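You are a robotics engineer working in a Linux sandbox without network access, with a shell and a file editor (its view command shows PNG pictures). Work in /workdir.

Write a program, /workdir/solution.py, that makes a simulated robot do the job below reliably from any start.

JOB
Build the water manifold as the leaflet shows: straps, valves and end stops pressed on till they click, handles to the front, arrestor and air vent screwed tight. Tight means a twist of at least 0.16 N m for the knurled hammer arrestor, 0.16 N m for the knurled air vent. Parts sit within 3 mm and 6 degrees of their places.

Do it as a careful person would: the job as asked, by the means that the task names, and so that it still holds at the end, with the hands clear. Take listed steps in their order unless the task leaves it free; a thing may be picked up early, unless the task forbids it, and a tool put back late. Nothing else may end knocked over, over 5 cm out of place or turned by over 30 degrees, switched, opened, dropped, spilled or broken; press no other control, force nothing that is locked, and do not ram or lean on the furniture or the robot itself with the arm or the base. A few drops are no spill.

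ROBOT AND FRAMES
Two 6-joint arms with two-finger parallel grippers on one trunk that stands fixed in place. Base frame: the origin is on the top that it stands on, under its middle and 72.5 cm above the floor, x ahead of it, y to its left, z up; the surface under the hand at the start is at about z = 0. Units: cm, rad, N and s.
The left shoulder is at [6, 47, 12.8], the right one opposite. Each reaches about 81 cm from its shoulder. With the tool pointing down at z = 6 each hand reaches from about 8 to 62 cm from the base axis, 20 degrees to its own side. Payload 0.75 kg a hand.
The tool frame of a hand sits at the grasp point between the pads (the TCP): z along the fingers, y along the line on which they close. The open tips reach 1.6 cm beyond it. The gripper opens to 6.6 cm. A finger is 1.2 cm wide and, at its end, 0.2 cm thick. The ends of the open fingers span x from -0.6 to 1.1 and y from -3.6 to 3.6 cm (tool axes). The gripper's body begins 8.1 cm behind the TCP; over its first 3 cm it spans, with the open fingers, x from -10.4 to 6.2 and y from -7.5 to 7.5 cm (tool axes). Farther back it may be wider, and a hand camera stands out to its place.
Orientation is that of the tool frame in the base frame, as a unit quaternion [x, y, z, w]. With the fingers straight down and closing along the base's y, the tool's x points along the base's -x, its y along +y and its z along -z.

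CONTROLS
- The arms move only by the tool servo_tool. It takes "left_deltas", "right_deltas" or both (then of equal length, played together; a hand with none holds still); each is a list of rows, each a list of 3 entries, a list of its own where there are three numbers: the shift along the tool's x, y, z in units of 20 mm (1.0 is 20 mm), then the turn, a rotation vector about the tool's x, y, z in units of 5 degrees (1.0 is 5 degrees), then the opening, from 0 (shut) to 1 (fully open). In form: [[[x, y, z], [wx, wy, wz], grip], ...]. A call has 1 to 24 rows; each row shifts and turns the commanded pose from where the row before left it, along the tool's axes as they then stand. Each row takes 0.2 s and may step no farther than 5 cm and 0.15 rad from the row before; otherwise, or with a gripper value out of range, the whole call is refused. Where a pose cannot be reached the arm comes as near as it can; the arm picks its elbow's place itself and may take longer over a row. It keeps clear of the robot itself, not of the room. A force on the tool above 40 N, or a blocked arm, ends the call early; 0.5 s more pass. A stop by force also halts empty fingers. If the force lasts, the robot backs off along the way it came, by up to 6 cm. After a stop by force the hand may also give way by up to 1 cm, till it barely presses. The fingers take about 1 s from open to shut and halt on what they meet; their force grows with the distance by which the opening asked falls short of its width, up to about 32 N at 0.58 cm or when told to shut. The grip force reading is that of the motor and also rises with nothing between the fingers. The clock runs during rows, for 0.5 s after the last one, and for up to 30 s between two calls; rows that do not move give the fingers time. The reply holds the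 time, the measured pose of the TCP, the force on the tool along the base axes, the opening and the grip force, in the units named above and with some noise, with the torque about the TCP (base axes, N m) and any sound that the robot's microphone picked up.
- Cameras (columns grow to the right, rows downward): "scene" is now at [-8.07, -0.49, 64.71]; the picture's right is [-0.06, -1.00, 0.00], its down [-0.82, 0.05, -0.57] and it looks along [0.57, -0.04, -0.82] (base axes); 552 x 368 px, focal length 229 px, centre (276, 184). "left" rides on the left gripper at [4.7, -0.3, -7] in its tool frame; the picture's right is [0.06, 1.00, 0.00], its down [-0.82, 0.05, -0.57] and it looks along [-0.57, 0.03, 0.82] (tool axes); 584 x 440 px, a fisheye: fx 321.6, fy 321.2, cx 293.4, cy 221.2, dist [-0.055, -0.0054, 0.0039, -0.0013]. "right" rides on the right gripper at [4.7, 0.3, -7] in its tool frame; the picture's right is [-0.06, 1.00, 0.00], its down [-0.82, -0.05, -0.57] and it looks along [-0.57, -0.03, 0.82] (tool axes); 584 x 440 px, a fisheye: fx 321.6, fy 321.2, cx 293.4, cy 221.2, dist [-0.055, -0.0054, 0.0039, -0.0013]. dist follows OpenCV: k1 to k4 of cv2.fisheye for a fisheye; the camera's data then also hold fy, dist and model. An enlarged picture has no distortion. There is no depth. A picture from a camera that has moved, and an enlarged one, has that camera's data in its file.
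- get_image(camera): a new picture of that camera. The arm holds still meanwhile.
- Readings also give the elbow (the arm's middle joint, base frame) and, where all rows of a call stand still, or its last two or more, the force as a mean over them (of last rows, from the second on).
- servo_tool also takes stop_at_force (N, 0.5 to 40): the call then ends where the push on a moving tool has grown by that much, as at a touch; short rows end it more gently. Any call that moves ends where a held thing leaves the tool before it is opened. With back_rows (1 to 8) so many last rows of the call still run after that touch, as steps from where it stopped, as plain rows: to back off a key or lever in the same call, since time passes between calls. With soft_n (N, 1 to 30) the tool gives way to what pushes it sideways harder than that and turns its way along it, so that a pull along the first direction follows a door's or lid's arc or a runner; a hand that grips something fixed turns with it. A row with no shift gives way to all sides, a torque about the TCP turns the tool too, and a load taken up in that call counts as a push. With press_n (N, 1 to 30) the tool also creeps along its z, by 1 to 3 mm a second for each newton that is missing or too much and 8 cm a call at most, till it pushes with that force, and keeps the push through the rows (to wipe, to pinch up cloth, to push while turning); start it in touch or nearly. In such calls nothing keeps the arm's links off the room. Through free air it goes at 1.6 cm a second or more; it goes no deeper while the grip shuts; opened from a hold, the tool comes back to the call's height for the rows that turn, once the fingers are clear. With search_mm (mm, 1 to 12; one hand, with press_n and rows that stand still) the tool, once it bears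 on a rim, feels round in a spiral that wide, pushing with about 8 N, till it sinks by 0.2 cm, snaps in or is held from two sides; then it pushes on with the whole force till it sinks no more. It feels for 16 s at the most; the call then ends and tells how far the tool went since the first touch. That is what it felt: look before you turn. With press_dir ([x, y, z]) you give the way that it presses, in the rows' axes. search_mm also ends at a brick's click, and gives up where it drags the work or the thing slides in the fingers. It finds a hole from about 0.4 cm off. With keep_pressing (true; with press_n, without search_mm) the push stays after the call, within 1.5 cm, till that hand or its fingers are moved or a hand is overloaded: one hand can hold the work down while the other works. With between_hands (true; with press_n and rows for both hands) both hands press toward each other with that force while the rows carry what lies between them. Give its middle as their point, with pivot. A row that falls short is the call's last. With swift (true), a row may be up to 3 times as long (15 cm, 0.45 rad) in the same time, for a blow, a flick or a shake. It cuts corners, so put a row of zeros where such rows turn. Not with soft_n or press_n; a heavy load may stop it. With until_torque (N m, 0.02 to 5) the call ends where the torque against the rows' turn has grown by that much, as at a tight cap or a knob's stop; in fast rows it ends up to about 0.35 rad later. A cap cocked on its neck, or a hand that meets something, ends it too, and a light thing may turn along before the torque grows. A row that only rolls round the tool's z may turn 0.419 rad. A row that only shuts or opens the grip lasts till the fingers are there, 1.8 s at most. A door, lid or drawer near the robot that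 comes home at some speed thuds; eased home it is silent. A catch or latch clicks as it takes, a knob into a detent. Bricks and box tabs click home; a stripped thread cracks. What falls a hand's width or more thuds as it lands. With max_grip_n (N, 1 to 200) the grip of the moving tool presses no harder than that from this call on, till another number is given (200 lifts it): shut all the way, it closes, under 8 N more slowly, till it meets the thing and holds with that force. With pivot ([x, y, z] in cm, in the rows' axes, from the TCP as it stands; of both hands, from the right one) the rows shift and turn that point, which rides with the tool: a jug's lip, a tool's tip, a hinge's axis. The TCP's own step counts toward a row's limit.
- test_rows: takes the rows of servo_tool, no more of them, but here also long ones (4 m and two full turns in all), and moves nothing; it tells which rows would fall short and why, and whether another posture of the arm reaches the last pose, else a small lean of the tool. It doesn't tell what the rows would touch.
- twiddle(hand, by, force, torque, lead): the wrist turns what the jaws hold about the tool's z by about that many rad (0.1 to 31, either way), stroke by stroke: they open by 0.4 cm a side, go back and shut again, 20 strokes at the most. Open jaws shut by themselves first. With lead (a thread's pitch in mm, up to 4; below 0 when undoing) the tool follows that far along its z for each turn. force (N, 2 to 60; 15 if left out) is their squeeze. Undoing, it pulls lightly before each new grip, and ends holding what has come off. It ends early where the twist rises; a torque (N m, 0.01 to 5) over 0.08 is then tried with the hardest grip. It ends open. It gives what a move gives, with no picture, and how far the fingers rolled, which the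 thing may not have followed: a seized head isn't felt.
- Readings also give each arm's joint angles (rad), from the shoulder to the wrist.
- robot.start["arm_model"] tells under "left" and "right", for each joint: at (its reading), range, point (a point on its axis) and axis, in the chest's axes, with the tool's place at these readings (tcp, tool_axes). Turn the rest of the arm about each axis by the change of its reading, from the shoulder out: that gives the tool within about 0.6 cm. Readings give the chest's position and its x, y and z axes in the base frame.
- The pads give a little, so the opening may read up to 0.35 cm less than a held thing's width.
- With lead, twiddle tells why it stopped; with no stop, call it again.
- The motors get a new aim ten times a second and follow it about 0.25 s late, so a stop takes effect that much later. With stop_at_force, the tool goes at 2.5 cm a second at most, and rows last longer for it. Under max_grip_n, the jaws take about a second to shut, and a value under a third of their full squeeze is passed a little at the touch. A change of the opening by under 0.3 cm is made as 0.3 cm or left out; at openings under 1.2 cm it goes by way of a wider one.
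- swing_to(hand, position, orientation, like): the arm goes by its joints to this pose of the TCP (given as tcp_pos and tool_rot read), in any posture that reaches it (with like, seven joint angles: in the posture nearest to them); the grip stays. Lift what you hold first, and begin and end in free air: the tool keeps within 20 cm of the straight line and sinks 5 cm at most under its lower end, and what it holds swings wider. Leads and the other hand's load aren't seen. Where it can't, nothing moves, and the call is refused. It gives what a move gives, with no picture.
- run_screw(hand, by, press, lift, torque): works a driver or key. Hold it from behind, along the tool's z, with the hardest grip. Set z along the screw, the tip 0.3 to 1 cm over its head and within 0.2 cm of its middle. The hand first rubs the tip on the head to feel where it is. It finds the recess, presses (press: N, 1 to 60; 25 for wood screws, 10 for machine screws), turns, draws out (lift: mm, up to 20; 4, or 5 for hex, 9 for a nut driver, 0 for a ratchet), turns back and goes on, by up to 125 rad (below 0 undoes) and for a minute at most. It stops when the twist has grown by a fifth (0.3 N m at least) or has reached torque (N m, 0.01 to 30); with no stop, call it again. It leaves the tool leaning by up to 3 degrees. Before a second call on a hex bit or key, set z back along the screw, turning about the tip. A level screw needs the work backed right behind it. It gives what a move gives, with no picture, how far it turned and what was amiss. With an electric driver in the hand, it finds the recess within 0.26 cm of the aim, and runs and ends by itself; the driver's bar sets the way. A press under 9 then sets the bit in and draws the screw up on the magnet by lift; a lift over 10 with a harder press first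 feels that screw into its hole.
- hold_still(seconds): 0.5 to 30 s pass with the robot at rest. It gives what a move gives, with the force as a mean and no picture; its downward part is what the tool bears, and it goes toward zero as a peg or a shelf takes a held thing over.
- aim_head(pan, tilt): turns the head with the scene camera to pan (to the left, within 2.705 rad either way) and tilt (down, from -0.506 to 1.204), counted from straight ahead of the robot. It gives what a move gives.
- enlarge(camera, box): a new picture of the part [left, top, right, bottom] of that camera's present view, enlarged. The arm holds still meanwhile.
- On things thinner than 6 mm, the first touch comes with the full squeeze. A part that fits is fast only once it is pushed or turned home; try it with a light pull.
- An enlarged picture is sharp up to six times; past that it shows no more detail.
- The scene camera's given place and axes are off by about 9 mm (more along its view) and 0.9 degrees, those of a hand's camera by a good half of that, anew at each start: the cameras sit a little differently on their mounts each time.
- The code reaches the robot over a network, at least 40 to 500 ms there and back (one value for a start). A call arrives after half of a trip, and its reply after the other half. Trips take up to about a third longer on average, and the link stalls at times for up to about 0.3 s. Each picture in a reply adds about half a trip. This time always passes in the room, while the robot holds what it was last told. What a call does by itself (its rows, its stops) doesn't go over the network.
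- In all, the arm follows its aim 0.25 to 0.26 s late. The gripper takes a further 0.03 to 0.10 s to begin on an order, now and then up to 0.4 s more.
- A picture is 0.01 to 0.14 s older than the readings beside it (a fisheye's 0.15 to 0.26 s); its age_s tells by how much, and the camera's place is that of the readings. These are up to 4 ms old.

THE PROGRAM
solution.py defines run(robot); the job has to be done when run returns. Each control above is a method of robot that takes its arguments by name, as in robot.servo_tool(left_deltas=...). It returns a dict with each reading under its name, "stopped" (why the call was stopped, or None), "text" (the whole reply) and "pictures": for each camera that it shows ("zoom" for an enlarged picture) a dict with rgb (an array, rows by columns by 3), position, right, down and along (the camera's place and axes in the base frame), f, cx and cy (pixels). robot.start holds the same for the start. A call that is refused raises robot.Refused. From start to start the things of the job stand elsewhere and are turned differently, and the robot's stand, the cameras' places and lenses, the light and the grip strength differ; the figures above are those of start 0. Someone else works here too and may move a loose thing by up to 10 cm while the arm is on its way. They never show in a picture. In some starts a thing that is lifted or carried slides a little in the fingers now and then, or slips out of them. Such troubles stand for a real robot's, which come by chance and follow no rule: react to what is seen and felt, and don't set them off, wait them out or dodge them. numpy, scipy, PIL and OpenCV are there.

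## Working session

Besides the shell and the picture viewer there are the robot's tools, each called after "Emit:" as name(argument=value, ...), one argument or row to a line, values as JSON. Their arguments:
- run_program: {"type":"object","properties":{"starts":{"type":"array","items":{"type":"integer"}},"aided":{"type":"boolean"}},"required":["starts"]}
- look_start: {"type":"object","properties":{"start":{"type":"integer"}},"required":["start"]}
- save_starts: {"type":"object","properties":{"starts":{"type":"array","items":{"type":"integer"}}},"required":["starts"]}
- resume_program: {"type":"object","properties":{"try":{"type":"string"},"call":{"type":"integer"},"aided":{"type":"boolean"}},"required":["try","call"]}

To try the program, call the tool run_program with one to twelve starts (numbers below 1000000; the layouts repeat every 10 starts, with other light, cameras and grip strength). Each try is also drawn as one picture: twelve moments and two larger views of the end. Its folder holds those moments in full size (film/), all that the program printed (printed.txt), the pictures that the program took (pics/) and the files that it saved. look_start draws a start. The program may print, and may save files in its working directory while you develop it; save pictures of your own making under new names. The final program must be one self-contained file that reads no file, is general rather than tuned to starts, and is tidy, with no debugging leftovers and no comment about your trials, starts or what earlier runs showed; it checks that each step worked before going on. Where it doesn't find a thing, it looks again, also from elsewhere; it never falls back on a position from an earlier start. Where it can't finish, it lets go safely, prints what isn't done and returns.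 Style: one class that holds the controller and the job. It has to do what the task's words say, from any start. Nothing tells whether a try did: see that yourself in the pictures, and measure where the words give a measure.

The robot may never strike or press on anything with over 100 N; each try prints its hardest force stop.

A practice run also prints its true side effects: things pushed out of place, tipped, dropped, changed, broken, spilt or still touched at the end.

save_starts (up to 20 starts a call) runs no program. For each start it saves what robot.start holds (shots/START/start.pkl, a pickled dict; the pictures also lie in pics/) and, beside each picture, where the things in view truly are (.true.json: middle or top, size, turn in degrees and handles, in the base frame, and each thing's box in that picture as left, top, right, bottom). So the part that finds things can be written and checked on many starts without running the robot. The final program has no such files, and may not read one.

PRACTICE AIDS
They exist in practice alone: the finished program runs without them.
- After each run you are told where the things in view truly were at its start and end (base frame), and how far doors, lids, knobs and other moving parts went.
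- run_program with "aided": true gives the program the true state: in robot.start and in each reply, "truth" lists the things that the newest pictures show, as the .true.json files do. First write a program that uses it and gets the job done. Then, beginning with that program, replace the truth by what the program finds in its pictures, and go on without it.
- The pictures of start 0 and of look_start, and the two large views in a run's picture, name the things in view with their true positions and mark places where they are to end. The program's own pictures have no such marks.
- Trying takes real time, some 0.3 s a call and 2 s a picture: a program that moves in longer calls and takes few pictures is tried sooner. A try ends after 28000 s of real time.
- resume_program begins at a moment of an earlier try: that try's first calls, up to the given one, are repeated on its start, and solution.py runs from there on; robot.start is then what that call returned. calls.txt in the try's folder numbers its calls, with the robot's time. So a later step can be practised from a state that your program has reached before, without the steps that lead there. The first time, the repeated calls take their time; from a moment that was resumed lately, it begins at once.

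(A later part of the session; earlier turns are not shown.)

```bash
cd /workdir && cat src/30_fit.py src/35_search.py
```

```text
# ---------------------------------------------------------------- matching models to pictures

# Per material, from TABLE to PAPER: the middle and half range of its hue, its saturations and its brightnesses.
LOOKS = np.array([(0, 180, 0, 0.19, 78, 195), (36, 8, 0.21, 0.52, 35, 205), (0, 180, 0, 0.2, 45, 999),
                  (216, 14, 0.3, 9, 12, 999), (3, 8, 0.3, 9, 15, 999), (43, 9, 0.5, 9, 25, 999),
                  (22, 9, 0.48, 9, 20, 999), (0, 180, 0, 0.22, 0, 62), (0, 180, 0, 0.24, 95, 999),
                  (0, 180, 0, 9, 0, 48), (0, 180, 0, 9, 0, 999)], np.float32)


def tones(rgb):
    """Hue, saturation and brightness; highlights get back some of the saturation that they lose."""
    rgb = np.ascontiguousarray(rgb, np.float32)
    bright = rgb.max(-1)
    saturation = (bright - rgb.min(-1)) / (bright + 15) * (1 + np.maximum(bright - 175, 0) / 40)
    return np.stack([cv2.cvtColor(rgb, cv2.COLOR_RGB2HSV)[..., 0], saturation, bright], -1)


def likeness(tone, material):
    """How well colours suit materials, from 0 to 1. Glare suits any metal."""
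    hue, span, dullest, purest, darkest, brightest = np.moveaxis(LOOKS[material], -1, 0)
    h, s, v = np.moveaxis(tone, -1, 0)
    away = (np.maximum(np.abs((h - hue + 180) % 360 - 180) - span, 0) / 4) ** 2
    away += ((s - np.clip(s, dullest, purest)) / 0.06) ** 2 + ((v - np.clip(v, darkest, brightest)) / (4 + v / 9)) ** 2
    return np.maximum(1 / (1 + away), np.isin(material, (BRASS, COPPER)) * np.clip((v - 195) / 25, 0, 0.8))


def make_view(picture, at):
    rgb = cv2.GaussianBlur(picture['rgb'].astype(np.float32), (0, 0), 0.7)
    return Record(pose=at, f=picture['f'], centre=np.array([picture['cx'], picture['cy']]) - 0.5,
                  rgb=rgb, tone=tones(rgb))


def visible_edges(view, world, wanted, spacing=6, clear=3.5):
    """The model edges of the wanted bodies that should show in the view, with the material on either side."""
    origin = view.pose[:3, 3]
    centre = apply(inv(view.pose), world.middle)
    near = np.linalg.norm(centre[:, :2], axis=1) - world.radius * 2.5 < centre[:, 2] * 1000 / view.f
    point, tangent, piece = outline(world, origin, spacing / view.f, np.isin(world.owner[:-1], wanted) & near)
    pixel = project(view, point)
    keep = in_frame(view, pixel, 6) & ((point - origin) @ view.pose[:3, 2] > 2)
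    point, tangent, piece, pixel = point[keep], tangent[keep], piece[keep], pixel[keep]
    distance = np.linalg.norm(point - origin, axis=1)
    keep = cast(world, origin, unit(point - origin))[1] > distance - 0.03
    point, tangent, piece, pixel, distance = point[keep], tangent[keep], piece[keep], pixel[keep], distance[keep]
    along = unit(project(view, point + tangent * 0.01) - pixel)
    across = along[:, ::-1] * (1, -1)
    probes = pixel[:, None] + across[:, None] * np.array([-clear, -0.4, 0.4, clear])[:, None]
    met, far, normal = cast(world, origin, rays_through(view, probes.reshape(-1, 2)))
    met, far, normal = met.reshape(-1, 4), far.reshape(-1, 4), normal.reshape(-1, 4, 3)
    material = world.material[met]
    step = np.abs(far[:, 1] - far[:, 2]) > 0.5
    crease = (normal[:, 1] * normal[:, 2]).sum(1) < 0.5
    differ = material[:, 1] != material[:, 2]
    keep = (differ | step | crease) & (met[:, 1:3] == piece[:, None]).any(1)
    keep &= (material[:, 0] == material[:, 1]) & (material[:, 3] == material[:, 2])
    keep &= (material >= 0).all(1)
    keep &= differ | ((normal[:, :2].prod(1).sum(1) > 0.8) & (normal[:, 2:].prod(1).sum(1) > 0.8))
    return Record(point=point[keep], across=across[keep], sides=material[keep, 1:3], piece=piece[keep],
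                  owner=world.owner[piece[keep]], weight=np.where(differ, 1.0, 0.35)[keep])


def edge_candidates(view, edges, reach, count=4):
    """The likeliest places of each model edge in the picture, as offsets across it, and their merits."""
    pad = 4
    steps = np.arange(-reach - pad, reach + pad + 1)
    line = project(view, edges.point)[:, None] + edges.across[:, None] * steps[:, None]
    along = (edges.across[:, ::-1] * (1, -1))[:, None]
    rgb = sum(sample(view.rgb, line + along * k) for k in (-1.5, 0, 1.5)) / 3
    tone = tones(rgb)
    slope = np.linalg.norm(rgb[:, 2:] - rgb[:, :-2], axis=2)
    before, at, after = (slope[:, pad - 1 + k:slope.shape[1] - pad + 1 + k] for k in (-1, 0, 1))
    first, second = tone[:, 1:-2 * pad + 1], tone[:, 2 * pad - 1:-1]
    contrast = at / (rgb[:, pad:-pad].mean(2) + 30)
    merit = contrast ** 2 / (contrast ** 2 + 0.08 ** 2) * (at > before) * (at >= after)
    merit *= np.sqrt(likeness(first, edges.sides[:, :1]) * likeness(second, edges.sides[:, 1:]))
    merit *= in_frame(view, line[:, pad:-pad], 3) * (0.5 + 0.5 * np.minimum(contrast / 0.4, 1))
    place = steps[pad:-pad] + np.clip(0.5 * (after - before) / np.maximum(2 * at - before - after, 1e-3), -0.5, 0.5)
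    best = np.argsort(-merit, axis=1)[:, :count]
    return np.take_along_axis(place, best, 1), np.take_along_axis(merit, best, 1)


def edge_gradient(view, edges):
    """How many pixels each edge point moves across its edge per cm of shift."""
    local = apply(inv(view.pose), edges.point)
    flat = local[:, :2] / local[:, 2:]
    return np.c_[edges.across, -(edges.across * flat).sum(1)] * view.f / local[:, 2:] @ view.pose[:3, :3].T


def best_shift(view, edges, reach):
    """The shift in pixels that puts the most model edges between the right colours."""
    keep = np.flatnonzero(edges.sides[:, 0] != edges.sides[:, 1])
    keep = keep[::len(keep) // 400 + 1]
    if len(keep) < 8:
        return np.zeros(2)
    pixel, across, sides = project(view, edges.point[keep]), edges.across[keep], edges.sides[keep]
    steps = np.arange(-reach, reach + 1, 3)
    shifts = np.stack(np.meshgrid(steps, steps), -1).reshape(-1, 2)
    score = np.zeros(len(shifts))
    for material in np.unique(sides):
        like = likeness(view.tone, material)
        for side, sign in ((0, 1), (1, -1)):
            mine = sides[:, side] == material
            if mine.any():
                at, out = pixel[mine, None] + shifts, across[mine, None] * 3.5 * sign
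                score += (sample(like, at - out) - sample(like, at + out)).sum(0)
    return shifts[np.argmax(score * (1 - 0.15 * (shifts ** 2).sum(1) / reach ** 2))]


def soft_match(place, merit, predicted, blur):
    """Weighs each edge's candidates by merit and nearness: the pull on the edge and its weight."""
    gap = place - predicted[:, None]
    share = merit * np.exp(-0.5 * (gap / blur) ** 2)
    total = share.sum(1)
    return (share * gap).sum(1) / (total + 1e-12), total / (total + 0.15)


# ---------------------------------------------------------------- searching a picture for parts

STRAY = 0.3  # how well a pixel is explained by something unknown


def mosaic(whole, tiles, f=720):
    """One sharp picture out of a camera's whole picture and enlarged parts of it."""
    scale = f / whole['f']
    size = tuple(int(n * scale) for n in whole['rgb'].shape[1::-1])
    centre = np.array([whole['cx'], whole['cy']]) * scale

    def spread_out(picture, layer):
        zoom = f / picture['f']
        shift = centre - 0.5 - zoom * (np.array([picture['cx'], picture['cy']]) - 0.5)
        return cv2.warpAffine(layer.astype(np.float32), np.c_[np.eye(2) * zoom, shift], size, flags=cv2.INTER_CUBIC)

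    rough = spread_out(whole, whole['rgb'])
    sharp = rough.copy()
    for tile in tiles:
        rgb = spread_out(tile, tile['rgb'])
        inside = cv2.erode(spread_out(tile, np.ones(tile['rgb'].shape[:2])), np.ones((5, 5))) > 0.5
        sharp[inside] = rgb[inside] * rough[inside].mean() / rgb[inside].mean()
    return dict(whole, rgb=np.clip(sharp, 0, 255), f=f, cx=centre[0], cy=centre[1])


def make_canvas(view, items, grain=0.22):
    """A coarse copy of a view that records how well the things placed so far explain each pixel."""
    origin = view.pose[:3, 3]
    scale = min(1.0, 1.2 * origin[2] / grain / view.f)
    rgb = cv2.resize(view.rgb, None, fx=scale, fy=scale, interpolation=cv2.INTER_AREA)
    canvas = Record(pose=view.pose, f=view.f * scale, centre=(view.centre + 0.5) * scale - 0.5, grain=grain,
                    view=view, items=[])
    tone = tones(rgb)
    canvas.like = np.stack([likeness(tone, material) for material in range(PAPER + 1)], -1)
    canvas.like[..., STEEL] = np.minimum(canvas.like[..., STEEL], likeness(np.minimum(tone, (360, 9, 195)), TABLE))
    canvas.like[..., PAPER] = np.maximum(canvas.like[..., TABLE], STRAY) + printed(rgb, grain) - 0.5
    canvas.rays = rays_through(canvas, np.stack(np.meshgrid(*map(np.arange, rgb.shape[1::-1])), -1))
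    canvas.depth, canvas.material = np.full(rgb.shape[:2], 500.0), np.full(rgb.shape[:2], TABLE)
    canvas.explained = np.maximum(canvas.like[..., TABLE], STRAY)
    for shape, at in items:
        paint(canvas, shape, at)
    return canvas


def printed(rgb, grain):
    """How much each place looks like fine dark print on a light sheet."""
    grey = rgb.mean(2)
    sheet = cv2.morphologyEx(grey, cv2.MORPH_CLOSE, np.ones((5, 5)))
    ink = np.clip((sheet - grey) / (sheet + 20) - 0.05, 0, 0.15)
    return np.clip(cv2.GaussianBlur(ink, (0, 0), 0.9 / grain) * 30, 0, 1)


def stamp(canvas, shape, at, most=None):
    """The pixels that a solid covers (about `most` of them): rows, columns, materials, depths, and their area."""
    corners = project(canvas, apply(at, shape.bounds))
    low = np.maximum(corners.min(0), 0).astype(int)
    high = np.minimum(corners.max(0) + 2, canvas.depth.shape[::-1]).astype(int)
    step = 1 if most is None else 1 + int(math.sqrt(np.maximum(high - low, 0).prod() / most))
    cols, rows = (a.ravel() for a in np.meshgrid(*(np.arange(a, b, step) for a, b in zip(low, high))))
    world = compose([(shape, at)])
    met, far, _ = cast(world, canvas.pose[:3, 3], canvas.rays[rows, cols])
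    hit = met >= 0
    return rows[hit], cols[hit], world.material[met[hit]], far[hit], step * step


def paint(canvas, shape, at):
    canvas.items.append((shape, at))
    rows, cols, material, far, _ = stamp(canvas, shape, at)
    front = far < canvas.depth[rows, cols]
    rows, cols, material = rows[front], cols[front], material[front]
    canvas.depth[rows, cols], canvas.material[rows, cols] = far[front], material
    canvas.explained[rows, cols] = np.where(np.isin(material, (OPAQUE, PAPER)), 1,
                                            np.maximum(canvas.like[rows, cols, material], STRAY))


def gains(canvas, rows, cols, material, far):
    """How much better pixels would be explained by these materials, and whether they would show."""
    shows = (rows >= 0) & (rows < canvas.depth.shape[0]) & (cols >= 0) & (cols < canvas.depth.shape[1])
    rows, cols = rows * shows, cols * shows
    shows &= far < canvas.depth[rows, cols]
    return (canvas.like[rows, cols, material] - canvas.explained[rows, cols]) * shows, shows


def gain_of(canvas, shape, at):
    """How many square cm more are explained by putting a solid there."""
    rows, cols, material, far, area = stamp(canvas, shape, at, 4000)
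    return (gains(canvas, rows, cols, material, far)[0] * (far / canvas.f) ** 2).sum() * area


def appraise(canvas, shape, at):
    """How sure it is that a solid lies there, going by its colours and its outline, from 0 to 1."""
    rows, cols, material, far, _ = stamp(canvas, shape, at, 4000)
    shows = gains(canvas, rows, cols, material, far)[1]
    edges = visible_edges(canvas.view, compose([(shape, at)] + canvas.items), [0], 4)
    telling = shows & ~np.isin(material, (STEEL, WHITE))
    if len(edges.point) < 10 or not telling.any() or shows.mean() < 0.25:
        return 0.0
    reach = max(3, round(0.2 * canvas.view.f / far.mean()))
    outline_fit = np.average(edge_candidates(canvas.view, edges, reach)[1][:, 0], weights=edges.weight)
    return min(canvas.like[rows, cols, material][telling].mean(), 1) * min(outline_fit / 0.6, 1)


def climb(canvas, shape, at, step):
    """Slides and turns a solid on its level for as long as that gains anything."""
    size = np.linalg.norm(np.ptp(apply(at, shape.bounds)[:, :2], axis=0)) / 2
    best = gain_of(canvas, shape, at)
    while step > 0.09:
        before = best
        for twist in np.diag([1, 1, 0, 0, 0, 1 / size])[[0, 1, 5]] * step:
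            for tried in (nudged(at, twist), nudged(at, -twist)):
                gain = gain_of(canvas, shape, tried)
                if gain > best:
                    at, best = tried, gain
                    break
        if best == before:
            step /= 2
    return at


def seeds(canvas, kind, count, allowed):
    """Pixels in the middle of unexplained patches of a kind's colour."""
    size = np.ptp(kind.solid.bounds, axis=0)
    blur = np.clip(np.median(size) / 3, 0.6, 4) / canvas.grain
    spare = cv2.GaussianBlur(np.maximum(canvas.like[..., kind.colour] - canvas.explained, 0), (0, 0), blur) * allowed
    found = []
    while len(found) < count and spare.max() > 0.12:
        found.append(np.array(np.unravel_index(spare.argmax(), spare.shape)[::-1]))
        cv2.circle(spare, found[-1].tolist(), int(max(size.max() / 4, 1.8) / canvas.grain), 0, -1)
    return found


def proposals(canvas, kind, seed, level):
    """The likeliest poses in which a kind of part could rest on a level near a pixel."""
    size = np.ptp(kind.solid.bounds, axis=0).max()
    steps = np.unique(np.round(np.linspace(-1, 1, 17) * max(size * 0.5, 2) / canvas.grain).astype(int))
    shifts = np.stack(np.meshgrid(steps, steps), -1).reshape(-1, 2)
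    best = []
    for rest, span in kind.rests:
        scored = []
        for yaw in np.arange(0, span + 1e-3, np.clip(3 / size, 0.12, 0.5)):
            at = turned(Z, yaw) @ rest
            middle = apply(at, kind.solid.bounds.mean(0))
            at = pose(on_level(canvas, seed, level + middle[2]) - middle) @ at
            rows, cols, material, far, area = stamp(canvas, kind.solid, at, 700)
            gain = gains(canvas, rows + shifts[:, 1:], cols + shifts[:, :1], material, far)[0].sum(1) * area
            ends = on_level(canvas, [seed, seed + shifts[gain.argmax()]], level + middle[2])
            scored.append((gain.max(), pose(ends[1] - ends[0]) @ at, span))
        best.append(max(scored, key=lambda item: item[0]))
    out = []
    for gain, at, span in best:
        if gain > 0.75 * max(item[0] for item in best):
            out.append(climb(canvas, kind.solid, at, np.clip(size / 25, 0.2, 0.8)))
            if span > 1.5 * math.pi:
                middle = apply(out[-1], kind.solid.bounds.mean(0))
                out.append(climb(canvas, kind.solid, pose(middle) @ turned(Z, math.pi) @ pose(-middle) @ out[-1], 0.1))
    return out


def search(canvas, names, allowed, levels=(0,)):
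    """Finds parts of the named kinds, one for each mention, and paints them in. Returns names and poses."""
    missing, found = list(names), []
    for least in (0.7, 0.55, 0.45):
        tried = []
        for name in sorted(set(missing)):
            kind = KINDS[name]
            rivals = sum(KINDS[other].colour == kind.colour for other in missing)
            tried += [(name, at, appraise(canvas, kind.solid, at) * (0.9 + 0.1 * at[2, 2]))
                      for seed in seeds(canvas, kind, rivals + 2, allowed) for level in levels
                      for at in proposals(canvas, kind, seed, level)]
        while True:
            rated = [(gain_of(canvas, KINDS[name].solid, at) * sure, name, at, sure) for name, at, sure in tried
                     if name in missing and sure > least]
            if not rated or max(item[0] for item in rated) < 0.8:
                break
            _, name, at, sure = max(rated, key=lambda item: item[0])
            found.append((name, at, Record(gain=_,fit=sure)))
            paint(canvas, KINDS[name].solid, at)
            missing.remove(name)
    return found
```

```bash
cd /workdir && cat src/40_arm.py src/50_belief.py; cat /tmp/s2.py; cat /tmp/s4.py; cat tools/dv.py tools/base.py
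```

```text
# ---------------------------------------------------------------- arm kinematics

JOINTS = [0, 1, 3, 4, 5, 6]


def make_chain(model, chest):
    """Link lengths, and the signs that turn readings into angles about z, y, y, z, y, z of the upright arm."""
    at, points = np.array(model['at'])[JOINTS], np.array(model['point'])[JOINTS] + chest
    axes = unit(np.array(model['axis'])[JOINTS])
    rot, upright, links = np.eye(3), [], []
    for j, end in enumerate([*points[1:], np.array(model['tcp']) + chest]):
        upright.append(rot.T @ axes[j])
        rot = exp_rot(axes[j] * at[j]) @ rot
        links.append(rot.T @ (end - points[j]))
    sign = np.sign((np.array(upright) * [Z, Y, Y, Z, Y, Z]).sum(1))
    return Record(sign=sign, shoulder=points[1], upper=links[1] * (1, 0, 1), fore=links[2][2] + links[3][2],
                  hand=links[4][2] + links[5][2],
                  limits=np.sort(np.array(model['range'])[JOINTS] * sign[:, None], axis=1))


def spins(axis, angles):
    i, j = (0, 1) if axis == 'z' else (2, 0)
    out = np.zeros(np.shape(angles) + (3, 3))
    out[..., 3 - i - j, 3 - i - j] = 1
    out[..., i, i] = out[..., j, j] = np.cos(angles)
    out[..., j, i] = np.sin(angles)
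    out[..., i, j] = -out[..., j, i]
    return out


def forward(chain, q):
    """For joint angles (or an array of them): the tool's pose, the joints' places and their axes."""
    frames = list(itertools.accumulate((spins(a, q[..., j]) for j, a in enumerate('zyyzyz')), np.matmul))
    elbow = chain.shoulder + frames[1] @ chain.upper
    wrist = elbow + frames[2][..., 2] * chain.fore
    tool = np.zeros(q.shape[:-1] + (4, 4))
    tool[..., :3, :3], tool[..., :3, 3], tool[..., 3, 3] = frames[5], wrist + frames[5][..., 2] * chain.hand, 1
    shoulder = np.broadcast_to(chain.shoulder, elbow.shape)
    return (tool, np.stack([shoulder, shoulder, elbow, wrist, wrist, wrist], -2),
            np.stack([f[..., 2 if a == 'z' else 1] for f, a in zip(frames, 'zyyzyz')], -2))


def jacobian(chain, q, point=None):
    """The twist of a point that rides on the tool (the TCP if none is given) per radian of each joint."""
    tool, places, axes = forward(chain, q)
    return np.c_[np.cross(axes, (tool[:3, 3] if point is None else point) - places), axes].T


def inverse(chain, tool, near=None):
    """Joint angles for a tool pose, elbow up, with the wrist as in `near`; None if it is out of reach."""
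    reach = tool[:3, 3] - tool[:3, 2] * chain.hand - chain.shoulder
    upper, span = np.linalg.norm(chain.upper), np.linalg.norm(reach)
    bend = (span ** 2 - upper ** 2 - chain.fore ** 2) / (2 * upper * chain.fore)
    if abs(bend) > 1:
        return None
    bend, crank = math.acos(bend), math.atan2(chain.upper[0], chain.upper[2])
    lean = math.acos(reach[2] / span) - math.atan2(chain.fore * math.sin(bend), upper + chain.fore * math.cos(bend))
    waist = heading(reach)
    rest = (spins('z', waist) @ spins('y', lean + bend)).T @ tool[:3, :3]
    q = np.array([waist, lean - crank, bend + crank, math.atan2(rest[1, 2], rest[0, 2]),
                  math.acos(np.clip(rest[2, 2], -1, 1)), math.atan2(rest[2, 1], -rest[2, 0])])
    if near is None:
        return q
    other = np.r_[q[:3], q[3] + math.pi, -q[4], q[5] + math.pi]
    return min((near + wrap(option - near) for option in (q, other)), key=lambda o: np.abs(o - near).sum())


# ---------------------------------------------------------------- the robot's own shape

def finger_solid(side):
    """The wedge at the end is exact and can be matched; the frame behind it is only enclosed."""
    return solid(block(BLACK, (-1.53, 1.7), (side * 0.39, side * 2.0), (-2.5, 1.6), ((-0.11, 0.89), (0, side * 0.16))),
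                 block(OPAQUE, (-2.4, 3.5), (side * 0.2, side * 2.7), (-5.5, -2.45),
                       ((-1.6, 1.85), (side * 0.3, side * 2.1))),
                 block(OPAQUE, (-2.7, 3.5), (side * 0.2, side * 2.7), (-8.1, -5.5)))


FINGERS = {side: finger_solid(side) for side in (1, -1)}
PALM = solid(block(OPAQUE, (-2.7, 2.7), (-7.5, 7.5), (-11.6, -8.1)), block(OPAQUE, (-4.2, 4.2), (-4.2, 4.2), (-24, -10)),
             block(OPAQUE, (-11.2, -3), (-2.6, 2.6), (-15.2, -9.8)))
LENS = solid(block(OPAQUE, (2.7, 6.3), (-1.4, 1.4), (-9, -6.7)))
UPPER_ARM = solid(block(OPAQUE, (-4, 4), (-5, 5), (-4, 33)), block(OPAQUE, (-4, 10), (-5, 5), (25, 34)))
FOREARM = solid(block(OPAQUE, (-4.2, 4.2), (-4.2, 4.2), (-4, 33)))
PEDESTAL = solid(lathe(OPAQUE, [(0, 12), (2.5, 12), (6, 7), (17, 7)]), block(OPAQUE, (-26, 0), (-8, 8), (0, 4)))
MAST = solid(lathe(OPAQUE, [(0, 6), (2, 6), (7, 3.5)]),
             block(OPAQUE, (-4, 3), (-2.8, 2.8), (0, 50), ((-19, -12.5), (-2.2, 2.2))))


def arm_shape(chain, q, width):
    """The solids of an arm in a posture, with their poses: the fingers first."""
    tool, places, _ = forward(chain, q)
    return [*[(shape, tool @ pose(Y * side * width / 2)) for side, shape in FINGERS.items()], (PALM, tool), (LENS, tool),
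            (UPPER_ARM, pose(places[1], spins('z', q[0]) @ spins('y', q[1]))),
            (FOREARM, pose(places[2], spins('z', q[0]) @ spins('y', q[1] + q[2])))]


# ---------------------------------------------------------------- what is believed about the scene
# Parts, cameras and hands form a tree of bodies. One covariance matrix covers the errors of all
# their poses and of the arms' readings, and every picture updates them together.

ARM_OFFSET, ARM_SLACK, ARM_FLEX, ARM_STAND = slice(0, 6), slice(6, 12), slice(12, 18), slice(18, 21)
SLACK = np.array([2, 2.5, 3, 4, 4, 4]) * 1e-3
ARM_DOUBT = np.r_[[0.035] * 6, SLACK, 1e-4, 0.015, 0.015, 0.015, 0.015, 1e-4, [0.15] * 3]


def add_body(belief, doubt, **fields):
    size = len(belief.cov)
    belief.cov = np.pad(belief.cov, (0, len(doubt)))
    belief.cov[size:, size:] = np.diag(np.square(doubt))
    belief.bodies.append(Record(**{'parent': None, 'chain': None, **fields}, slot=slice(size, size + len(doubt))))
    return belief.bodies[-1]


def located(body):
    if body.chain:
        return pose(body.error[ARM_STAND]) @ forward(body.chain, true_angles(body, body.q))[0]
    return body.local if body.parent is None else located(body.parent) @ body.local


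def leverage(chain, q):
    """How much the hand's weight loads each joint, about 1 at a middle reach."""
    return jacobian(chain, q, apply(forward(chain, q)[0], -10 * Z))[2] / -30


def true_angles(arm, q):
    return q + arm.error[ARM_OFFSET] + arm.error[ARM_SLACK] + arm.error[ARM_FLEX] * leverage(arm.chain, q)


def sensitivity(belief, body):
    """How a body moves, as a twist about the origin, with each entry of the state."""
    out = np.zeros((6, len(belief.cov))) if body.parent is None else sensitivity(belief, body.parent)
    if body.chain:
        rates = jacobian(body.chain, true_angles(body, body.q), np.zeros(3))
        out[:, body.slot] = np.c_[rates, rates, rates * leverage(body.chain, body.q), np.eye(6, 3)]
    elif body.slot.stop > body.slot.start:
        out[:, body.slot] = adjoint(located(body))
    return out


def correct(belief, change):
    for body in belief.bodies:
        mine = change[body.slot]
        if body.chain:
            body.error = body.error + mine
        elif mine.any():
            body.local = body.local @ pose(mine[:3], exp_rot(mine[3:]))


def loosen(belief, body, doubt, axes=np.eye(3)):
    """Adds doubt about a body's pose: three shifts and three turns along the given axes."""
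    spin = np.kron(np.eye(2), located(body)[:3, :3].T @ axes)
    belief.cov[body.slot, body.slot] += spin @ np.diag(np.square(doubt)) @ spin.T


def attach(belief, body, parent, at, doubt, axes=np.eye(3)):
    """Starts afresh with a body at a pose, riding on a parent (None: on the table)."""
    body.parent, body.local = parent, at if parent is None else inv(located(parent)) @ at
    belief.cov[body.slot], belief.cov[:, body.slot] = 0, 0
    loosen(belief, body, doubt, axes)


def arm_moved(belief, arm, q):
    """Takes in new joint readings; what was learnt about the joints' slack fades with the way gone."""
    keep = math.exp(-np.linalg.norm(q - arm.q) / 0.8)
    slack = np.arange(arm.slot.start, arm.slot.stop)[ARM_SLACK]
    arm.q = q
    arm.error[ARM_SLACK] *= keep
    belief.cov[slack] *= keep
    belief.cov[:, slack] *= keep
    belief.cov[slack, slack] += (1 - keep ** 2) * SLACK ** 2


def edge_model(belief, view, camera, shown, others, wanted):
    """The edges of the wanted bodies in a view, and how many pixels they move with each entry of the state."""
    view.pose = located(camera)
    world = compose([(body.solid, located(body)) for body in shown] + others)
    edges = visible_edges(view, world, [k for k, body in enumerate(shown) if any(body is w for w in wanted)])
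    gradient = edge_gradient(view, edges)
    twists = np.c_[gradient, np.cross(edges.point, gradient)]
    edges.rates = np.zeros((len(twists), len(belief.cov)))
    of_camera = sensitivity(belief, camera)
    for k in np.unique(edges.owner):
        edges.rates[edges.owner == k] = twists[edges.owner == k] @ (sensitivity(belief, shown[k]) - of_camera)
    return edges


def posterior(cov, rates, weight, target):
    """The change of state, and the gain matrix, that best brings rates @ change to the target."""
    used = np.flatnonzero(np.abs(rates).max(0, initial=0) > 1e-6)
    rates = rates[:, used]
    information = (rates.T * weight) @ rates
    gain = cov[:, used] @ np.linalg.inv(np.eye(len(used)) + information @ cov[np.ix_(used, used)])
    return gain @ (rates.T @ (weight * target)), cov - gain @ information @ cov[used]


def register(belief, view, camera, shown, others, wanted, rough=()):
    """Matches the wanted bodies to a view and corrects the belief. The groups of bodies in `rough` are first
    sought by their colours alone. Returns, for each shown body, how many edge points show and the share matched."""
    total, hints = np.zeros(len(belief.cov)), []
    for group in rough:
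        edges = edge_model(belief, view, camera, shown, others, group)
        if len(edges.point) > 10:
            doubt = np.sqrt(((edges.rates @ belief.cov) * edges.rates).sum(1))
            shift = best_shift(view, edges, int(np.clip(3.5 * np.percentile(doubt, 80), 9, 120)))
            hints.append((edges.rates, np.full(len(doubt), 0.3 / len(doubt)), edges.across @ shift + edges.rates @ total))
            change = posterior(belief.cov, *map(np.concatenate, zip(*hints)))[0]
            correct(belief, change - total)
            total = change
    reach = None
    while reach is None or reach > 4:
        edges = edge_model(belief, view, camera, shown, others, wanted)
        if not len(edges.point):
            correct(belief, -total)
            return np.zeros((2, len(shown)))
        doubt = np.sqrt(np.maximum(((edges.rates @ belief.cov) * edges.rates).sum(1), 0))
        reach = int(np.clip(3 * np.percentile(doubt, 97), 7, 30) if reach is None else max(reach * 0.5, 4))
        place, merit = edge_candidates(view, edges, reach)
        change = total
        for blur in np.geomspace(reach / 2, max(reach / 5, 1), 5):
            blur = np.clip(1.5 * doubt, 1, blur)[:, None]
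            pull, weight = soft_match(place, merit, edges.rates @ (change - total), blur)
            change, cov = posterior(belief.cov, edges.rates, weight * edges.weight / (1.5 + blur[:, 0]) ** 2,
                                    pull + edges.rates @ change)
        matched = soft_match(place, merit, edges.rates @ (change - total), 1.5)[1]
        correct(belief, change - total)
        total = change
    belief.cov = (cov + cov.T) / 2
    count = np.bincount(edges.owner, edges.weight, len(shown))
    return np.array([count, np.bincount(edges.owner, edges.weight * matched, len(shown)) / np.maximum(count, 1)])
import sys; sys.path.insert(0,'/workdir/tools')
from dv import *
load_src(globals(),50)
from pm import overlay
import pm; pm.__dict__.update({k:v for k,v in globals().items() if k not in('overlay',)})
ims=[]
ON=(0.4,0.4,0.02,0.004,0.004,0.08)
for k in map(int,sys.argv[1:]):
    D=pickle.load(open(f'runs/009_start{k}/log.pkl','rb')); L=D['log']; t0=time.time()
    m=mosaic(L[0]['pic'],[l['pic'] for l in L[1:5]]); v=make_view(m,camera_pose(m))
    fixed=[(MAST,pose())]
    for h in('left','right'):
        ch=make_chain(D['model'][h],np.array([0,0,12.8])); q=np.array(L[0]['r'][h+'_joint angles'])[JOINTS]*ch.sign
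        fixed+=arm_shape(ch,q,6.6)+[(PEDESTAL,pose(ch.shoulder*(1,1,0)))]
    B=Record(cov=np.zeros((0,0)),bodies=[]); cam=add_body(B,[0.5,0.5,0.9]+[0.012]*3,local=v.pose); shown=[]
    def add(n,at,parent=None,d=ON):
        b=add_body(B,np.zeros(6),name=n,solid=KINDS[n].solid,local=at); attach(B,b,parent,at,d); shown.append(b); return b
    print(k)
    for group in (['board'],['blue bar','red bar','rack'],['leaflet'],['blue valve']*4+['red valve']*2+['arrestor','vent']+['strap','end stop']*2):
        v.pose=located(cam)
        cv=make_canvas(v,fixed+[(b.solid,located(b)) for b in shown]); g=on_level(cv,np.stack(np.meshgrid(*map(np.arange,cv.depth.shape[1::-1])),-1),2)
        allowed=(g[...,0]>-10)&(g[...,0]<(62 if group[0]!='leaflet' else 100))&(np.abs(g[...,1])<(52 if group[0]!='leaflet' else 25))
        F=search(cv,group,allowed)
        for n,at,a in F:
            b=add(n,at,d=(1.5,1.5,0.02,0.002,0.002,0.08) if len(group)<4 else ON); b.a=a
            if n=='rack':
                for h in HOLES:
                    c=max(('blue pipe','red pipe'),key=lambda n:gain_of(cv,KINDS[n].solid,at@h)); add(c,at@h,b,(0.05,0.05,0.02,0.01,0.01,0)).a=Record(gain=9,fit=1)
        Q=register(B,v,cam,shown,fixed,shown)
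    print('  t',round(time.time()-t0,1),'cam',offset(located(cam),camera_pose(m))*np.r_[1,1,1,[1/DEG]*3])
    for b,n,q in zip(shown,*Q):
        at=located(b)
        if 'pipe' not in b.name and (q<0.7 or b.a.fit<0.75 or at[2,2]<0.9 or b.name in('leaflet','vent')): print('  ',b.name,at[:2,3].round(1),round(heading(at[:3,0])/DEG),'' if at[2,2]>0.9 else 'LYING','g',round(b.a.gain,1),'fit',round(b.a.fit,2),'q',round(q,2),end=';')
    print(len(shown))
    v.pose=located(cam); pickle.dump((B,cam,shown,fixed,m),open(f'/tmp/sv{k}.pkl','wb'))
    c=v.centre.astype(int); ims.append(overlay(v,[(b.solid,located(b)) for b in shown])[max(c[1]-450,0):c[1]+300,c[0]-480:c[0]+480])
    cv2.imwrite(f'/tmp/ov{k}.png',ims[-1][:,:,::-1])
import sys; sys.path.insert(0,'/workdir/tools')
from dv import *
load_src(globals(),50)
from pm import overlay
import pm; pm.__dict__.update({k:v for k,v in globals().items() if k not in('overlay',)})
ims=[]; S={}; VW=[]
def collect(v,items,good,tag):
    w=compose(items); px=np.stack(np.meshgrid(*[np.arange(0,n,3) for n in v.rgb.shape[1::-1]]),-1)
    m=np.array([cast(w,v.pose[:3,3],rays_through(v,r))[0] for r in px]); mat=w.material[m]; own=w.owner[m]
    g=on_level(v,px,0); ok=np.where(m<0,(g[...,0]>-5)&(g[...,0]<46)&(np.abs(g[...,1])<38)&(rays_through(v,px)[...,2]<0),np.isin(own,good))
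    mf=mat.astype(np.float32); k=np.ones((3,3) if tag=='h' else (2,2)); ok&=(cv2.erode(mf,k)==cv2.dilate(mf,k))
    for a in range(10): S.setdefault((tag,a),[]).append(v.rgb[::3,::3][ok&(mat==a)])
for k in map(int,sys.argv[1:]):
    D=pickle.load(open(f'runs/009_start{k}/log.pkl','rb')); L=D['log']; t0=time.time()
    B,cam,shown,fixed,m=pickle.load(open(f'/tmp/sv{k}.pkl','rb')); v=make_view(m,located(cam))
    shown=[b for b in shown if b.name!='leaflet']
    Q=register(B,v,cam,shown,fixed,shown); shown=[b for b,q in zip(shown,Q[1]) if q>0.66 and b.a.gain>3]
    v.pose=located(cam); collect(v,[(b.solid,located(b)) for b in shown]+fixed,range(len(shown)),'s')
    for h in('left','right'):
        ch=make_chain(D['model'][h],np.array([0,0,12.8])); ll=[l for l in L if l['cam']==h]
        q=np.array(ll[0]['r'][h+'_joint angles'])[JOINTS]*ch.sign
        arm=add_body(B,ARM_DOUBT,chain=ch,q=q,error=np.zeros(21))
        r=ll[0]['r']; mount=inv(pose(r[h+'_tcp_pos'],Rotation.from_quat(r[h+'_tool_rot']).as_matrix()))@camera_pose(ll[0]['pic'])
        hc=add_body(B,[0.35]*3+[0.006]*3,parent=arm,local=mount)
        F=[add_body(B,[],parent=arm,local=pose(),solid=FINGERS[s],name='f') for s in (1,-1)]
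        for i,l in enumerate(ll):
            arm_moved(B,arm,np.array(l['r'][h+'_joint angles'])[JOINTS]*ch.sign)
            for f,s in zip(F,(1,-1)): f.local=pose(Y*s*l['r'][h+'_width']/2)
            v=make_view(l['pic'],pose()); t0=time.time()
            Q=register(B,v,hc,shown+F,[(MAST,pose())],shown+F,[F,shown] if i==0 else [])
            v.pose=located(hc); items=[(b.solid,located(b)) for b in shown+F]
            print(k,h,i,'t',round(time.time()-t0,1),'q',(Q[0]@Q[1]/Q[0].sum()).round(2),Q[1,-2:],'off',arm.error[:6]/DEG,'mount',offset(hc.local,mount)*np.r_[1,1,1,[1/DEG]*3],'board',located(shown[0])[:2,3]) if i else 0
            collect(v,items,[j for j in range(len(shown)+2) if Q[1,j]>0.6],'h')
            if i==0: ims.append(overlay(v,items))
    T=json.load(open(f'shots/{k%10}/pics/000_scene.true.json'))['things']
    print('   bar err',[(located(b)[:2,3]-t['centre'][:2]).round(2) for b in shown for t in T if 'bar' in b.name and t['name']==b.name.replace(' ',' manifold ')])
mont(ims,5,f'/tmp/h{sys.argv[1]}.png',sc=0.62); pickle.dump(S,open(f'/tmp/st{sys.argv[1]}.pkl','wb'))
import sys,json,glob,pickle,os,time
def load_src(ns,upto=99):
    for f in sorted(glob.glob('/workdir/src/*.py')):
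        if int(os.path.basename(f)[:2])<=upto: exec(compile(open(f).read(),f,'exec'),ns)
import numpy as np, cv2
np.set_printoptions(precision=2,suppress=True,linewidth=220)
def loadpic(path):
    p=json.load(open(path[:-4]+'.json')); p['rgb']=cv2.imread(path)[:,:,::-1].copy(); return p
def mont(ims,cols,out='/tmp/a.png',sc=1):
    ims=[cv2.resize(i,None,fx=sc,fy=sc,interpolation=cv2.INTER_CUBIC if sc>1 else cv2.INTER_AREA) for i in ims]
    h=max(i.shape[0] for i in ims); w=max(i.shape[1] for i in ims); rows=(len(ims)+cols-1)//cols
    M=np.zeros((rows*h,cols*w,3),np.uint8)
    for k,i in enumerate(ims): M[k//cols*h:k//cols*h+i.shape[0],k%cols*w:k%cols*w+i.shape[1]]=i
    cv2.imwrite(out,M[:,:,::-1])
import numpy as np, cv2, pickle, math
from scipy.spatial.transform import Rotation as Rot
np.set_printoptions(precision=2,suppress=True,linewidth=200)
DOWN=np.diag([-1.,1,-1])
def rz(d): return Rot.from_euler('z',d,degrees=True).as_matrix()
def rx(d): return Rot.from_euler('x',d,degrees=True).as_matrix()
def ry(d): return Rot.from_euler('y',d,degrees=True).as_matrix()
def rv(R): return Rot.from_matrix(R).as_rotvec()
def ex(w): return Rot.from_rotvec(w).as_matrix()
class Dev:
    def __init__(s,robot):
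        s.robot=robot; s.r=robot.start; s.log=[]
        s.cmd={h:(np.array(s.r[h+'_tcp_pos']),DOWN.copy()) for h in('left','right')}
        s.grip={'left':1,'right':1}; s.n=0
    def pose(s,h): return np.array(s.r[h+'_tcp_pos']),Rot.from_quat(s.r[h+'_tool_rot']).as_matrix()
    def note(s,tag,h):
        p,R=s.pose(h); c,C=s.cmd[h]
        print(s.n,tag,h[0],'t',s.r['t'],'p',p,'err',p-c,'rot',np.degrees(rv(R@C.T)),'F',s.r[h+'_wrist_force'],'T',s.r[h+'_ft_torque'],'w',s.r[h+'_width'],s.r[h+'_gripper_force'],s.r['stopped'] or '',s.extra())
    def extra(s):
        keep=[l for l in s.r['text'].split('\n') if not l.startswith(('t:','left_','right_','left joints','right joints','chest','head pan'))]
        return ' | '.join(keep)
    def call(s,name,**k):
        r=getattr(s.robot,name)(**k); s.n+=1
        if 't' in r and 'left_tcp_pos' in r: s.r=r
        return r
    def swing(s,h,p,R):
        s.call('swing_to',hand=h,position=[float(x) for x in p],orientation=Rot.from_matrix(R).as_quat().tolist()); s.cmd[h]=(np.array(p,float),R); s.note('swing',h)
    def go(s,h,p=None,R=None,grip=None,step=2.0,tail=0,tag='go',**k):
        c,C=s.cmd[h]; p=c if p is None else np.array(p,float); R=C if R is None else R
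        if grip is not None: s.grip[h]=grip
        w=rv(C.T@R); n=max(1,int(math.ceil(max(np.linalg.norm(p-c)/step,np.linalg.norm(w)/0.12))))
        rows=[]; A=C
        for i in range(n):
            rows.append([(A.T@(p-c)/n/2).tolist(),(np.degrees(w)/n/5).tolist(),s.grip[h]]); A=A@ex(w/n)
        rows+=[[[0,0,0],[0,0,0],s.grip[h]]]*tail
        for i in range(0,len(rows),24): s.call('servo_tool',**{h+'_deltas':rows[i:i+24]},**k)
        s.cmd[h]=(p,R)
        if tag: s.note(tag,h)
    def rel(s,h,d,**k): s.go(h,s.cmd[h][0]+np.array(d,float),**k)
    def pic(s,c,box=None):
        r=s.call('get_image',camera=c) if box is None else s.call('enlarge',camera=c,box=box)
        p=r['pictures'][c if box is None else 'zoom']
        s.log.append(dict(n=s.n,cam=c,box=box,pic=p,r={k:v for k,v in s.r.items() if k not in('pictures','text')},cmd=dict(s.cmd)))
        return p
    def save(s): pickle.dump(dict(log=s.log,model=s.robot.start.get('arm_model')),open('log.pkl','wb'))
```

View /tmp/ov10.png

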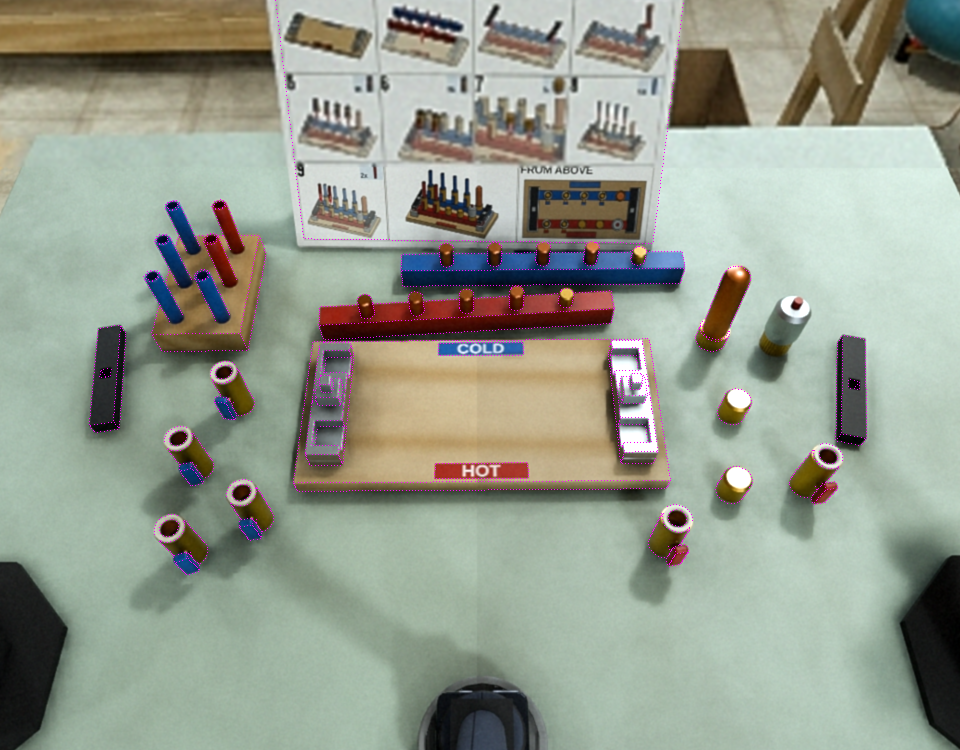

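```bash
cd /workdir && cat tools/pm.py | tail -20; python3 -c "
import json
for k in range(10):
    T=json.load(open(f'shots/{k}/pics/000_scene.true.json'))
    print(k,[(t['name'].replace('manifold ',''),[round(x,1) for x in t.get('centre',t.get('top'))]) for t in T['things'] if 'pipe' not in t['name']])
"; python3 -c "
import json
T=json.load(open('/workdir/shots/0/pics/000_scene.true.json')); print(T)" | cut -c1-1500
```

```text
            block(STEEL,xs,(-p.py+p.pw,p.py-p.pw),(p.kb,p.kt),(xs,(-p.py+p.pwt,p.py-p.pwt))),
            block(STEEL,(s*p.pedx-p.ped,s*p.pedx+p.ped),(-p.ped,p.ped),(p.kt,p.pedh)),block(STEEL,(s*p.pedx-p.post,s*p.pedx+p.post),(-p.post,p.post),(p.pedh,p.posth))]
        for t in (1,-1): g+=[block(STEEL,xs,(t*(p.py+p.pw),t*p.ky),(p.kb,p.kt),(xs,(t*(p.py+p.pwt),t*p.ky)))]
    M['board']=solid(*g)
    for n,m in (('blue',BLUE),('red',RED)):
        M[n+' bar']=solid(block(m,(-p.barl,p.barl),(-p.barw,p.barw),(0,p.barh)),*[lathe(COPPER,[(p.barh,p.sr),(p.sh-p.sc,p.sr),(p.sh,p.sr-p.sc)],(k*p.pitch,0,0)) for k in (-2,-1,0,1)],lathe(BRASS,[(p.barh,p.tr),(p.th-p.sc,p.tr),(p.th,p.tr-p.sc)],(2*p.pitch,0,0)))
        M[n+' valve']=solid(lathe(WHITE,[(0,p.vcr),(p.vb0,p.vcr)]),lathe(BRASS,[(p.vb0,p.vr),(p.vh-p.vc,p.vr)]),lathe(WHITE,[(p.vh-p.vc,p.vcr),(p.vh,p.vcr)]),lathe(BORE,[(-0.005,p.vb),(p.vh+.005,p.vb)]),lathe(BRASS,[(1.2,p.stem),(p.hy0,p.stem)],(0,0,p.stz),-Y),block(m,(-p.hx,p.hx),(-p.hy0,-p.hy1),(p.hz0,p.hz1)))
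        M[n+' pipe']=solid(lathe(m,[(0,p.pr),(p.pl,p.pr)]),lathe(BORE,[(-0.005,p.pi),(p.pl+.005,p.pi)]))
    M['strap']=solid(block(BLACK,(-p.stw,p.stw),(-p.stl,p.stl),(0,p.sth)))
    M['stop']=solid(lathe(BRASS,[(0,p.er),(p.eh-p.ech,p.er),(p.eh,p.er-p.ecr)]))
    M['arrestor']=solid(lathe(BRASS,[(0,p.anr),(p.anh,p.anr)]),lathe(COPPER,[(p.anh,p.ar)]+[(p.ah-p.ad+p.ad*math.sin(a),p.ar*math.cos(a)) for a in np.radians([0,25,50,78])]))
    M['vent']=solid(lathe(BRASS,[(0,p.wnr),(p.wnh,p.wnr)]),lathe(STEEL,[(p.wnh,p.wnr),(p.wnh+p.wlo,p.wr),(p.wh,p.wr),(p.wth,p.wtr)]),lathe(RED,[(p.wth,p.wcr),(p.wch,p.wcr)]))
    M['rack']=solid(block(WOOD,(-p.rx,p.rx),(-p.ry,p.ry),(0,p.rh)))
    return M
def flat(x,y,yaw,z=0): return pose((x,y,z),exp_rot(Z*yaw*DEG))
def overlay(view,items,wanted=None,spacing=3,col=(255,0,255)):
    w=compose(items); e=visible_edges(view,w,list(range(len(items))) if wanted is None else wanted,spacing,1.0)
    im=np.clip(view.rgb*1.25,0,255).astype(np.uint8)
    q=np.round(project(view,e.point)).astype(int); im[q[:,1],q[:,0]]=col
    return im
0 [('blue bar', [51.1, -7.0, 2.4]), ('red bar', [44.5, 1.5, 2.4]), ('blue shut-off valve', [19.9, 21.1, 3.1]), ('blue shut-off valve', [25.6, 27.8, 3.1]), ('blue shut-off valve', [16.6, 26.7, 3.1]), ('blue shut-off valve', [32.9, 25.1, 3.1]), ('knurled hammer arrestor', [41.7, -25.2, 5.4]), ('red shut-off valve', [17.1, -17.0, 3.1]), ('red shut-off valve', [23.1, -31.4, 3.1]), ('brass end stop', [23.3, -24.1, 1.5])]
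1 [('blue bar', [44.9, 0.4, 2.4]), ('red bar', [39.7, -5.2, 2.4]), ('blue shut-off valve', [19.3, 19.9, 3.1]), ('blue shut-off valve', [11.7, 15.8, 3.1]), ('blue shut-off valve', [15.3, 27.4, 1.2]), ('blue shut-off valve', [25.6, 21.9, 3.1]), ('knurled hammer arrestor', [43.3, -27.6, 5.4]), ('red shut-off valve', [23.0, -28.3, 3.1]), ('red shut-off valve', [10.9, -25.4, 3.1]), ('brass end stop', [30.7, -28.8, 1.5])]
2 [('blue bar', [43.4, -6.2, 2.4]), ('red bar', [8.6, -11.5, 2.4]), ('blue shut-off valve', [18.4, 18.1, 3.1]), ('blue shut-off valve', [10.6, 18.6, 1.2]), ('blue shut-off valve', [31.4, 26.3, 3.1]), ('blue shut-off valve', [31.2, 20.3, 3.1]), ('knurled hammer arrestor', [45.0, -26.3, 5.4]), ('red shut-off valve', [14.5, -24.5, 3.1]), ('red shut-off valve', [22.6, -35.4, 3.1]), ('brass end stop', [25.3, -28.3, 1.5])]
3 [('blue bar', [45.4, -4.6, 2.4]), ('red bar', [39.7, -3.2, 2.4]), ('blue shut-off valve', [14.1, 6.1, 3.1]), ('blue shut-off valve', [11.3, 19.2, 1.2]), ('blue shut-off valve', [20.6, 26.5, 3.1]), ('blue shut-off valve', [33.0, 20.0, 3.1]), ('knurled hammer arrestor', [34.4, -26.4, 5.4]), ('red shut-off valve', [7.4, -22.4, 3.1]), ('red shut-off valve', [17.9, -35.5, 3.1]), ('brass end stop', [40.0, -28.2, 1.5])]
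4 [('blue bar', [45.6, -8.8, 2.4]), ('red bar', [40.8, -6.1, 2.4]), ('blue shut-off valve', [10.8, 14.7, 3.1]), ('blue shut-off valve', [14.2, 22.3, 1.2]), ('blue shut-off valve', [7.2, 31.1, 3.1]), ('blue shut-off valve', [23.2, 22.2, 3.1]), ('knurled hammer arrestor', [34.6, -28.0, 5.4]), ('red shut-off valve', [12.0, -16.8, 3.1]), ('red shut-off valve', [11.4, -30.7, 3.1]), ('brass end stop', [24.4, -28.2, 1.5])]
5 [('blue bar', [50.2, -4.1, 2.4]), ('red bar', [44.8, 0.3, 2.4]), ('blue shut-off valve', [15.3, 15.9, 3.1]), ('blue shut-off valve', [12.6, 29.6, 3.1]), ('blue shut-off valve', [19.5, 27.1, 3.1]), ('blue shut-off valve', [22.6, 22.0, 3.1]), ('knurled hammer arrestor', [44.8, -23.3, 5.4]), ('red shut-off valve', [19.3, -16.9, 3.1]), ('red shut-off valve', [27.3, -31.1, 3.1]), ('brass end stop', [26.1, -21.8, 1.5])]
6 [('blue bar', [46.8, -13.0, 2.4]), ('red bar', [40.6, -7.0, 2.4]), ('blue shut-off valve', [20.9, 18.1, 1.2]), ('blue shut-off valve', [13.1, 14.6, 3.1]), ('blue shut-off valve', [7.6, 23.1, 3.1]), ('blue shut-off valve', [30.2, 17.3, 3.1]), ('knurled hammer arrestor', [40.6, -27.0, 5.4]), ('red shut-off valve', [11.4, -19.1, 3.1]), ('red shut-off valve', [18.7, -28.5, 3.1]), ('brass end stop', [27.6, -27.6, 1.5])]
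7 [('blue bar', [36.1, -4.3, 2.4]), ('red bar', [29.8, -3.5, 2.4]), ('blue shut-off valve', [7.2, 18.7, 3.1]), ('blue shut-off valve', [13.5, 26.0, 3.1]), ('blue shut-off valve', [2.3, 26.4, 3.1]), ('blue shut-off valve', [17.8, 16.8, 3.1]), ('knurled hammer arrestor', [31.8, -30.2, 1.5]), ('red shut-off valve', [0.5, -27.9, 3.1]), ('red shut-off valve', [10.7, -29.6, 3.1]), ('brass end stop', [20.4, -26.3, 1.5])]
8 [('blue bar', [46.1, -4.9, 2.4]), ('red bar', [40.2, -6.5, 2.4]), ('blue shut-off valve', [9.4, 7.5, 1.2]), ('blue shut-off valve', [18.3, 25.0, 3.1]), ('blue shut-off valve', [27.8, 25.8, 3.1]), ('blue shut-off valve', [24.6, 17.6, 3.1]), ('knurled hammer arrestor', [38.0, -27.3, 5.4]), ('red shut-off valve', [11.6, -17.0, 3.1]), ('red shut-off valve', [17.1, -31.5, 3.1]), ('brass end stop', [22.7, -27.7, 1.5])]
9 [('blue bar', [35.6, -8.0, 2.4]), ('red bar', [29.1, -4.7, 2.4]), ('blue shut-off valve', [8.4, 19.7, 3.1]), ('blue shut-off valve', [-0.7, 12.9, 3.1]), ('blue shut-off valve', [7.7, 31.1, 1.2]), ('blue shut-off valve', [16.3, 18.8, 3.1]), ('knurled hammer arrestor', [25.9, -26.7, 5.4]), ('red shut-off valve', [7.1, -29.3, 3.1]), ('red shut-off valve', [-2.9, -22.2, 3.1]), ('brass end stop', [18.9, -28.6, 1.5])]
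{'time_s': 0.0, 'things': [{'name': 'blue manifold bar', 'centre': [51.1, -7.0, 2.4], 'size': [32.0, 2.6, 4.8], 'yaw': -90.0, 'tilt': 0, 'foot_top_z': [0.0, 4.8], 'box': [244, 145, 331, 160]}, {'name': 'blue pex pipe', 'centre': [43.0, 32.7, 4.9], 'size': [1.6, 1.6, 9.0], 'yaw': -90.0, 'tilt': 0, 'foot_top_z': [0.4, 9.4], 'box': [165, 158, 177, 174]}, {'name': 'blue pex pipe', 'centre': [48.0, 32.7, 4.9], 'size': [1.6, 1.6, 9.0], 'yaw': -90.0, 'tilt': 0, 'foot_top_z': [0.4, 9.4], 'box': [168, 147, 180, 163]}, {'name': 'blue pex pipe', 'centre': [53.0, 32.8, 4.9], 'size': [1.6, 1.6, 9.0], 'yaw': -90.0, 'tilt': 0, 'foot_top_z': [0.4, 9.4], 'box': [171, 136, 182, 152]}, {'name': 'blue pex pipe', 'centre': [43.0, 27.7, 4.9], 'size': [1.6, 1.6, 9.0], 'yaw': -90.0, 'tilt': 0, 'foot_top_z': [0.4, 9.4], 'box': [180, 157, 191, 173]}, {'name': 'red manifold bar', 'centre': [44.5, 1.5, 2.4], 'size': [32.0, 2.6, 4.8], 'yaw': -87.0, 'tilt': 0, 'foot_top_z': [0.0, 4.8], 'box': [219, 159, 310, 177]}, {'name': 'red pex pipe', 'centre': [48.0, 27.7, 4.9], 'size': [1.6, 1.6, 9.0], 'yaw': -90.0, 'tilt': 0, 'foot_top_z': [0.4, 9.4], 'box': [183, 146, 194, 162]}, {'name': 'red pex pipe', 'centre': [53.0, 27.8, 4.9], 'size': [1.6, 1.6, 9.0], 'yaw': -90.0, 'tilt': 0, 'foot_top_z': [0.4, 9.4], 'box': [186, 137, 196, 152]}, {'name': 'blue shut-off valve', 'centre': [19.9, 21.1, 3.1], 'size': [2.7, 4.0, 6.2], 'yaw': -82.0, 'tilt': 0, 'foot_top_z': [0.0, 6.2], 'box': [190, 222, 205, 242]}, {'name': 'bl
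```

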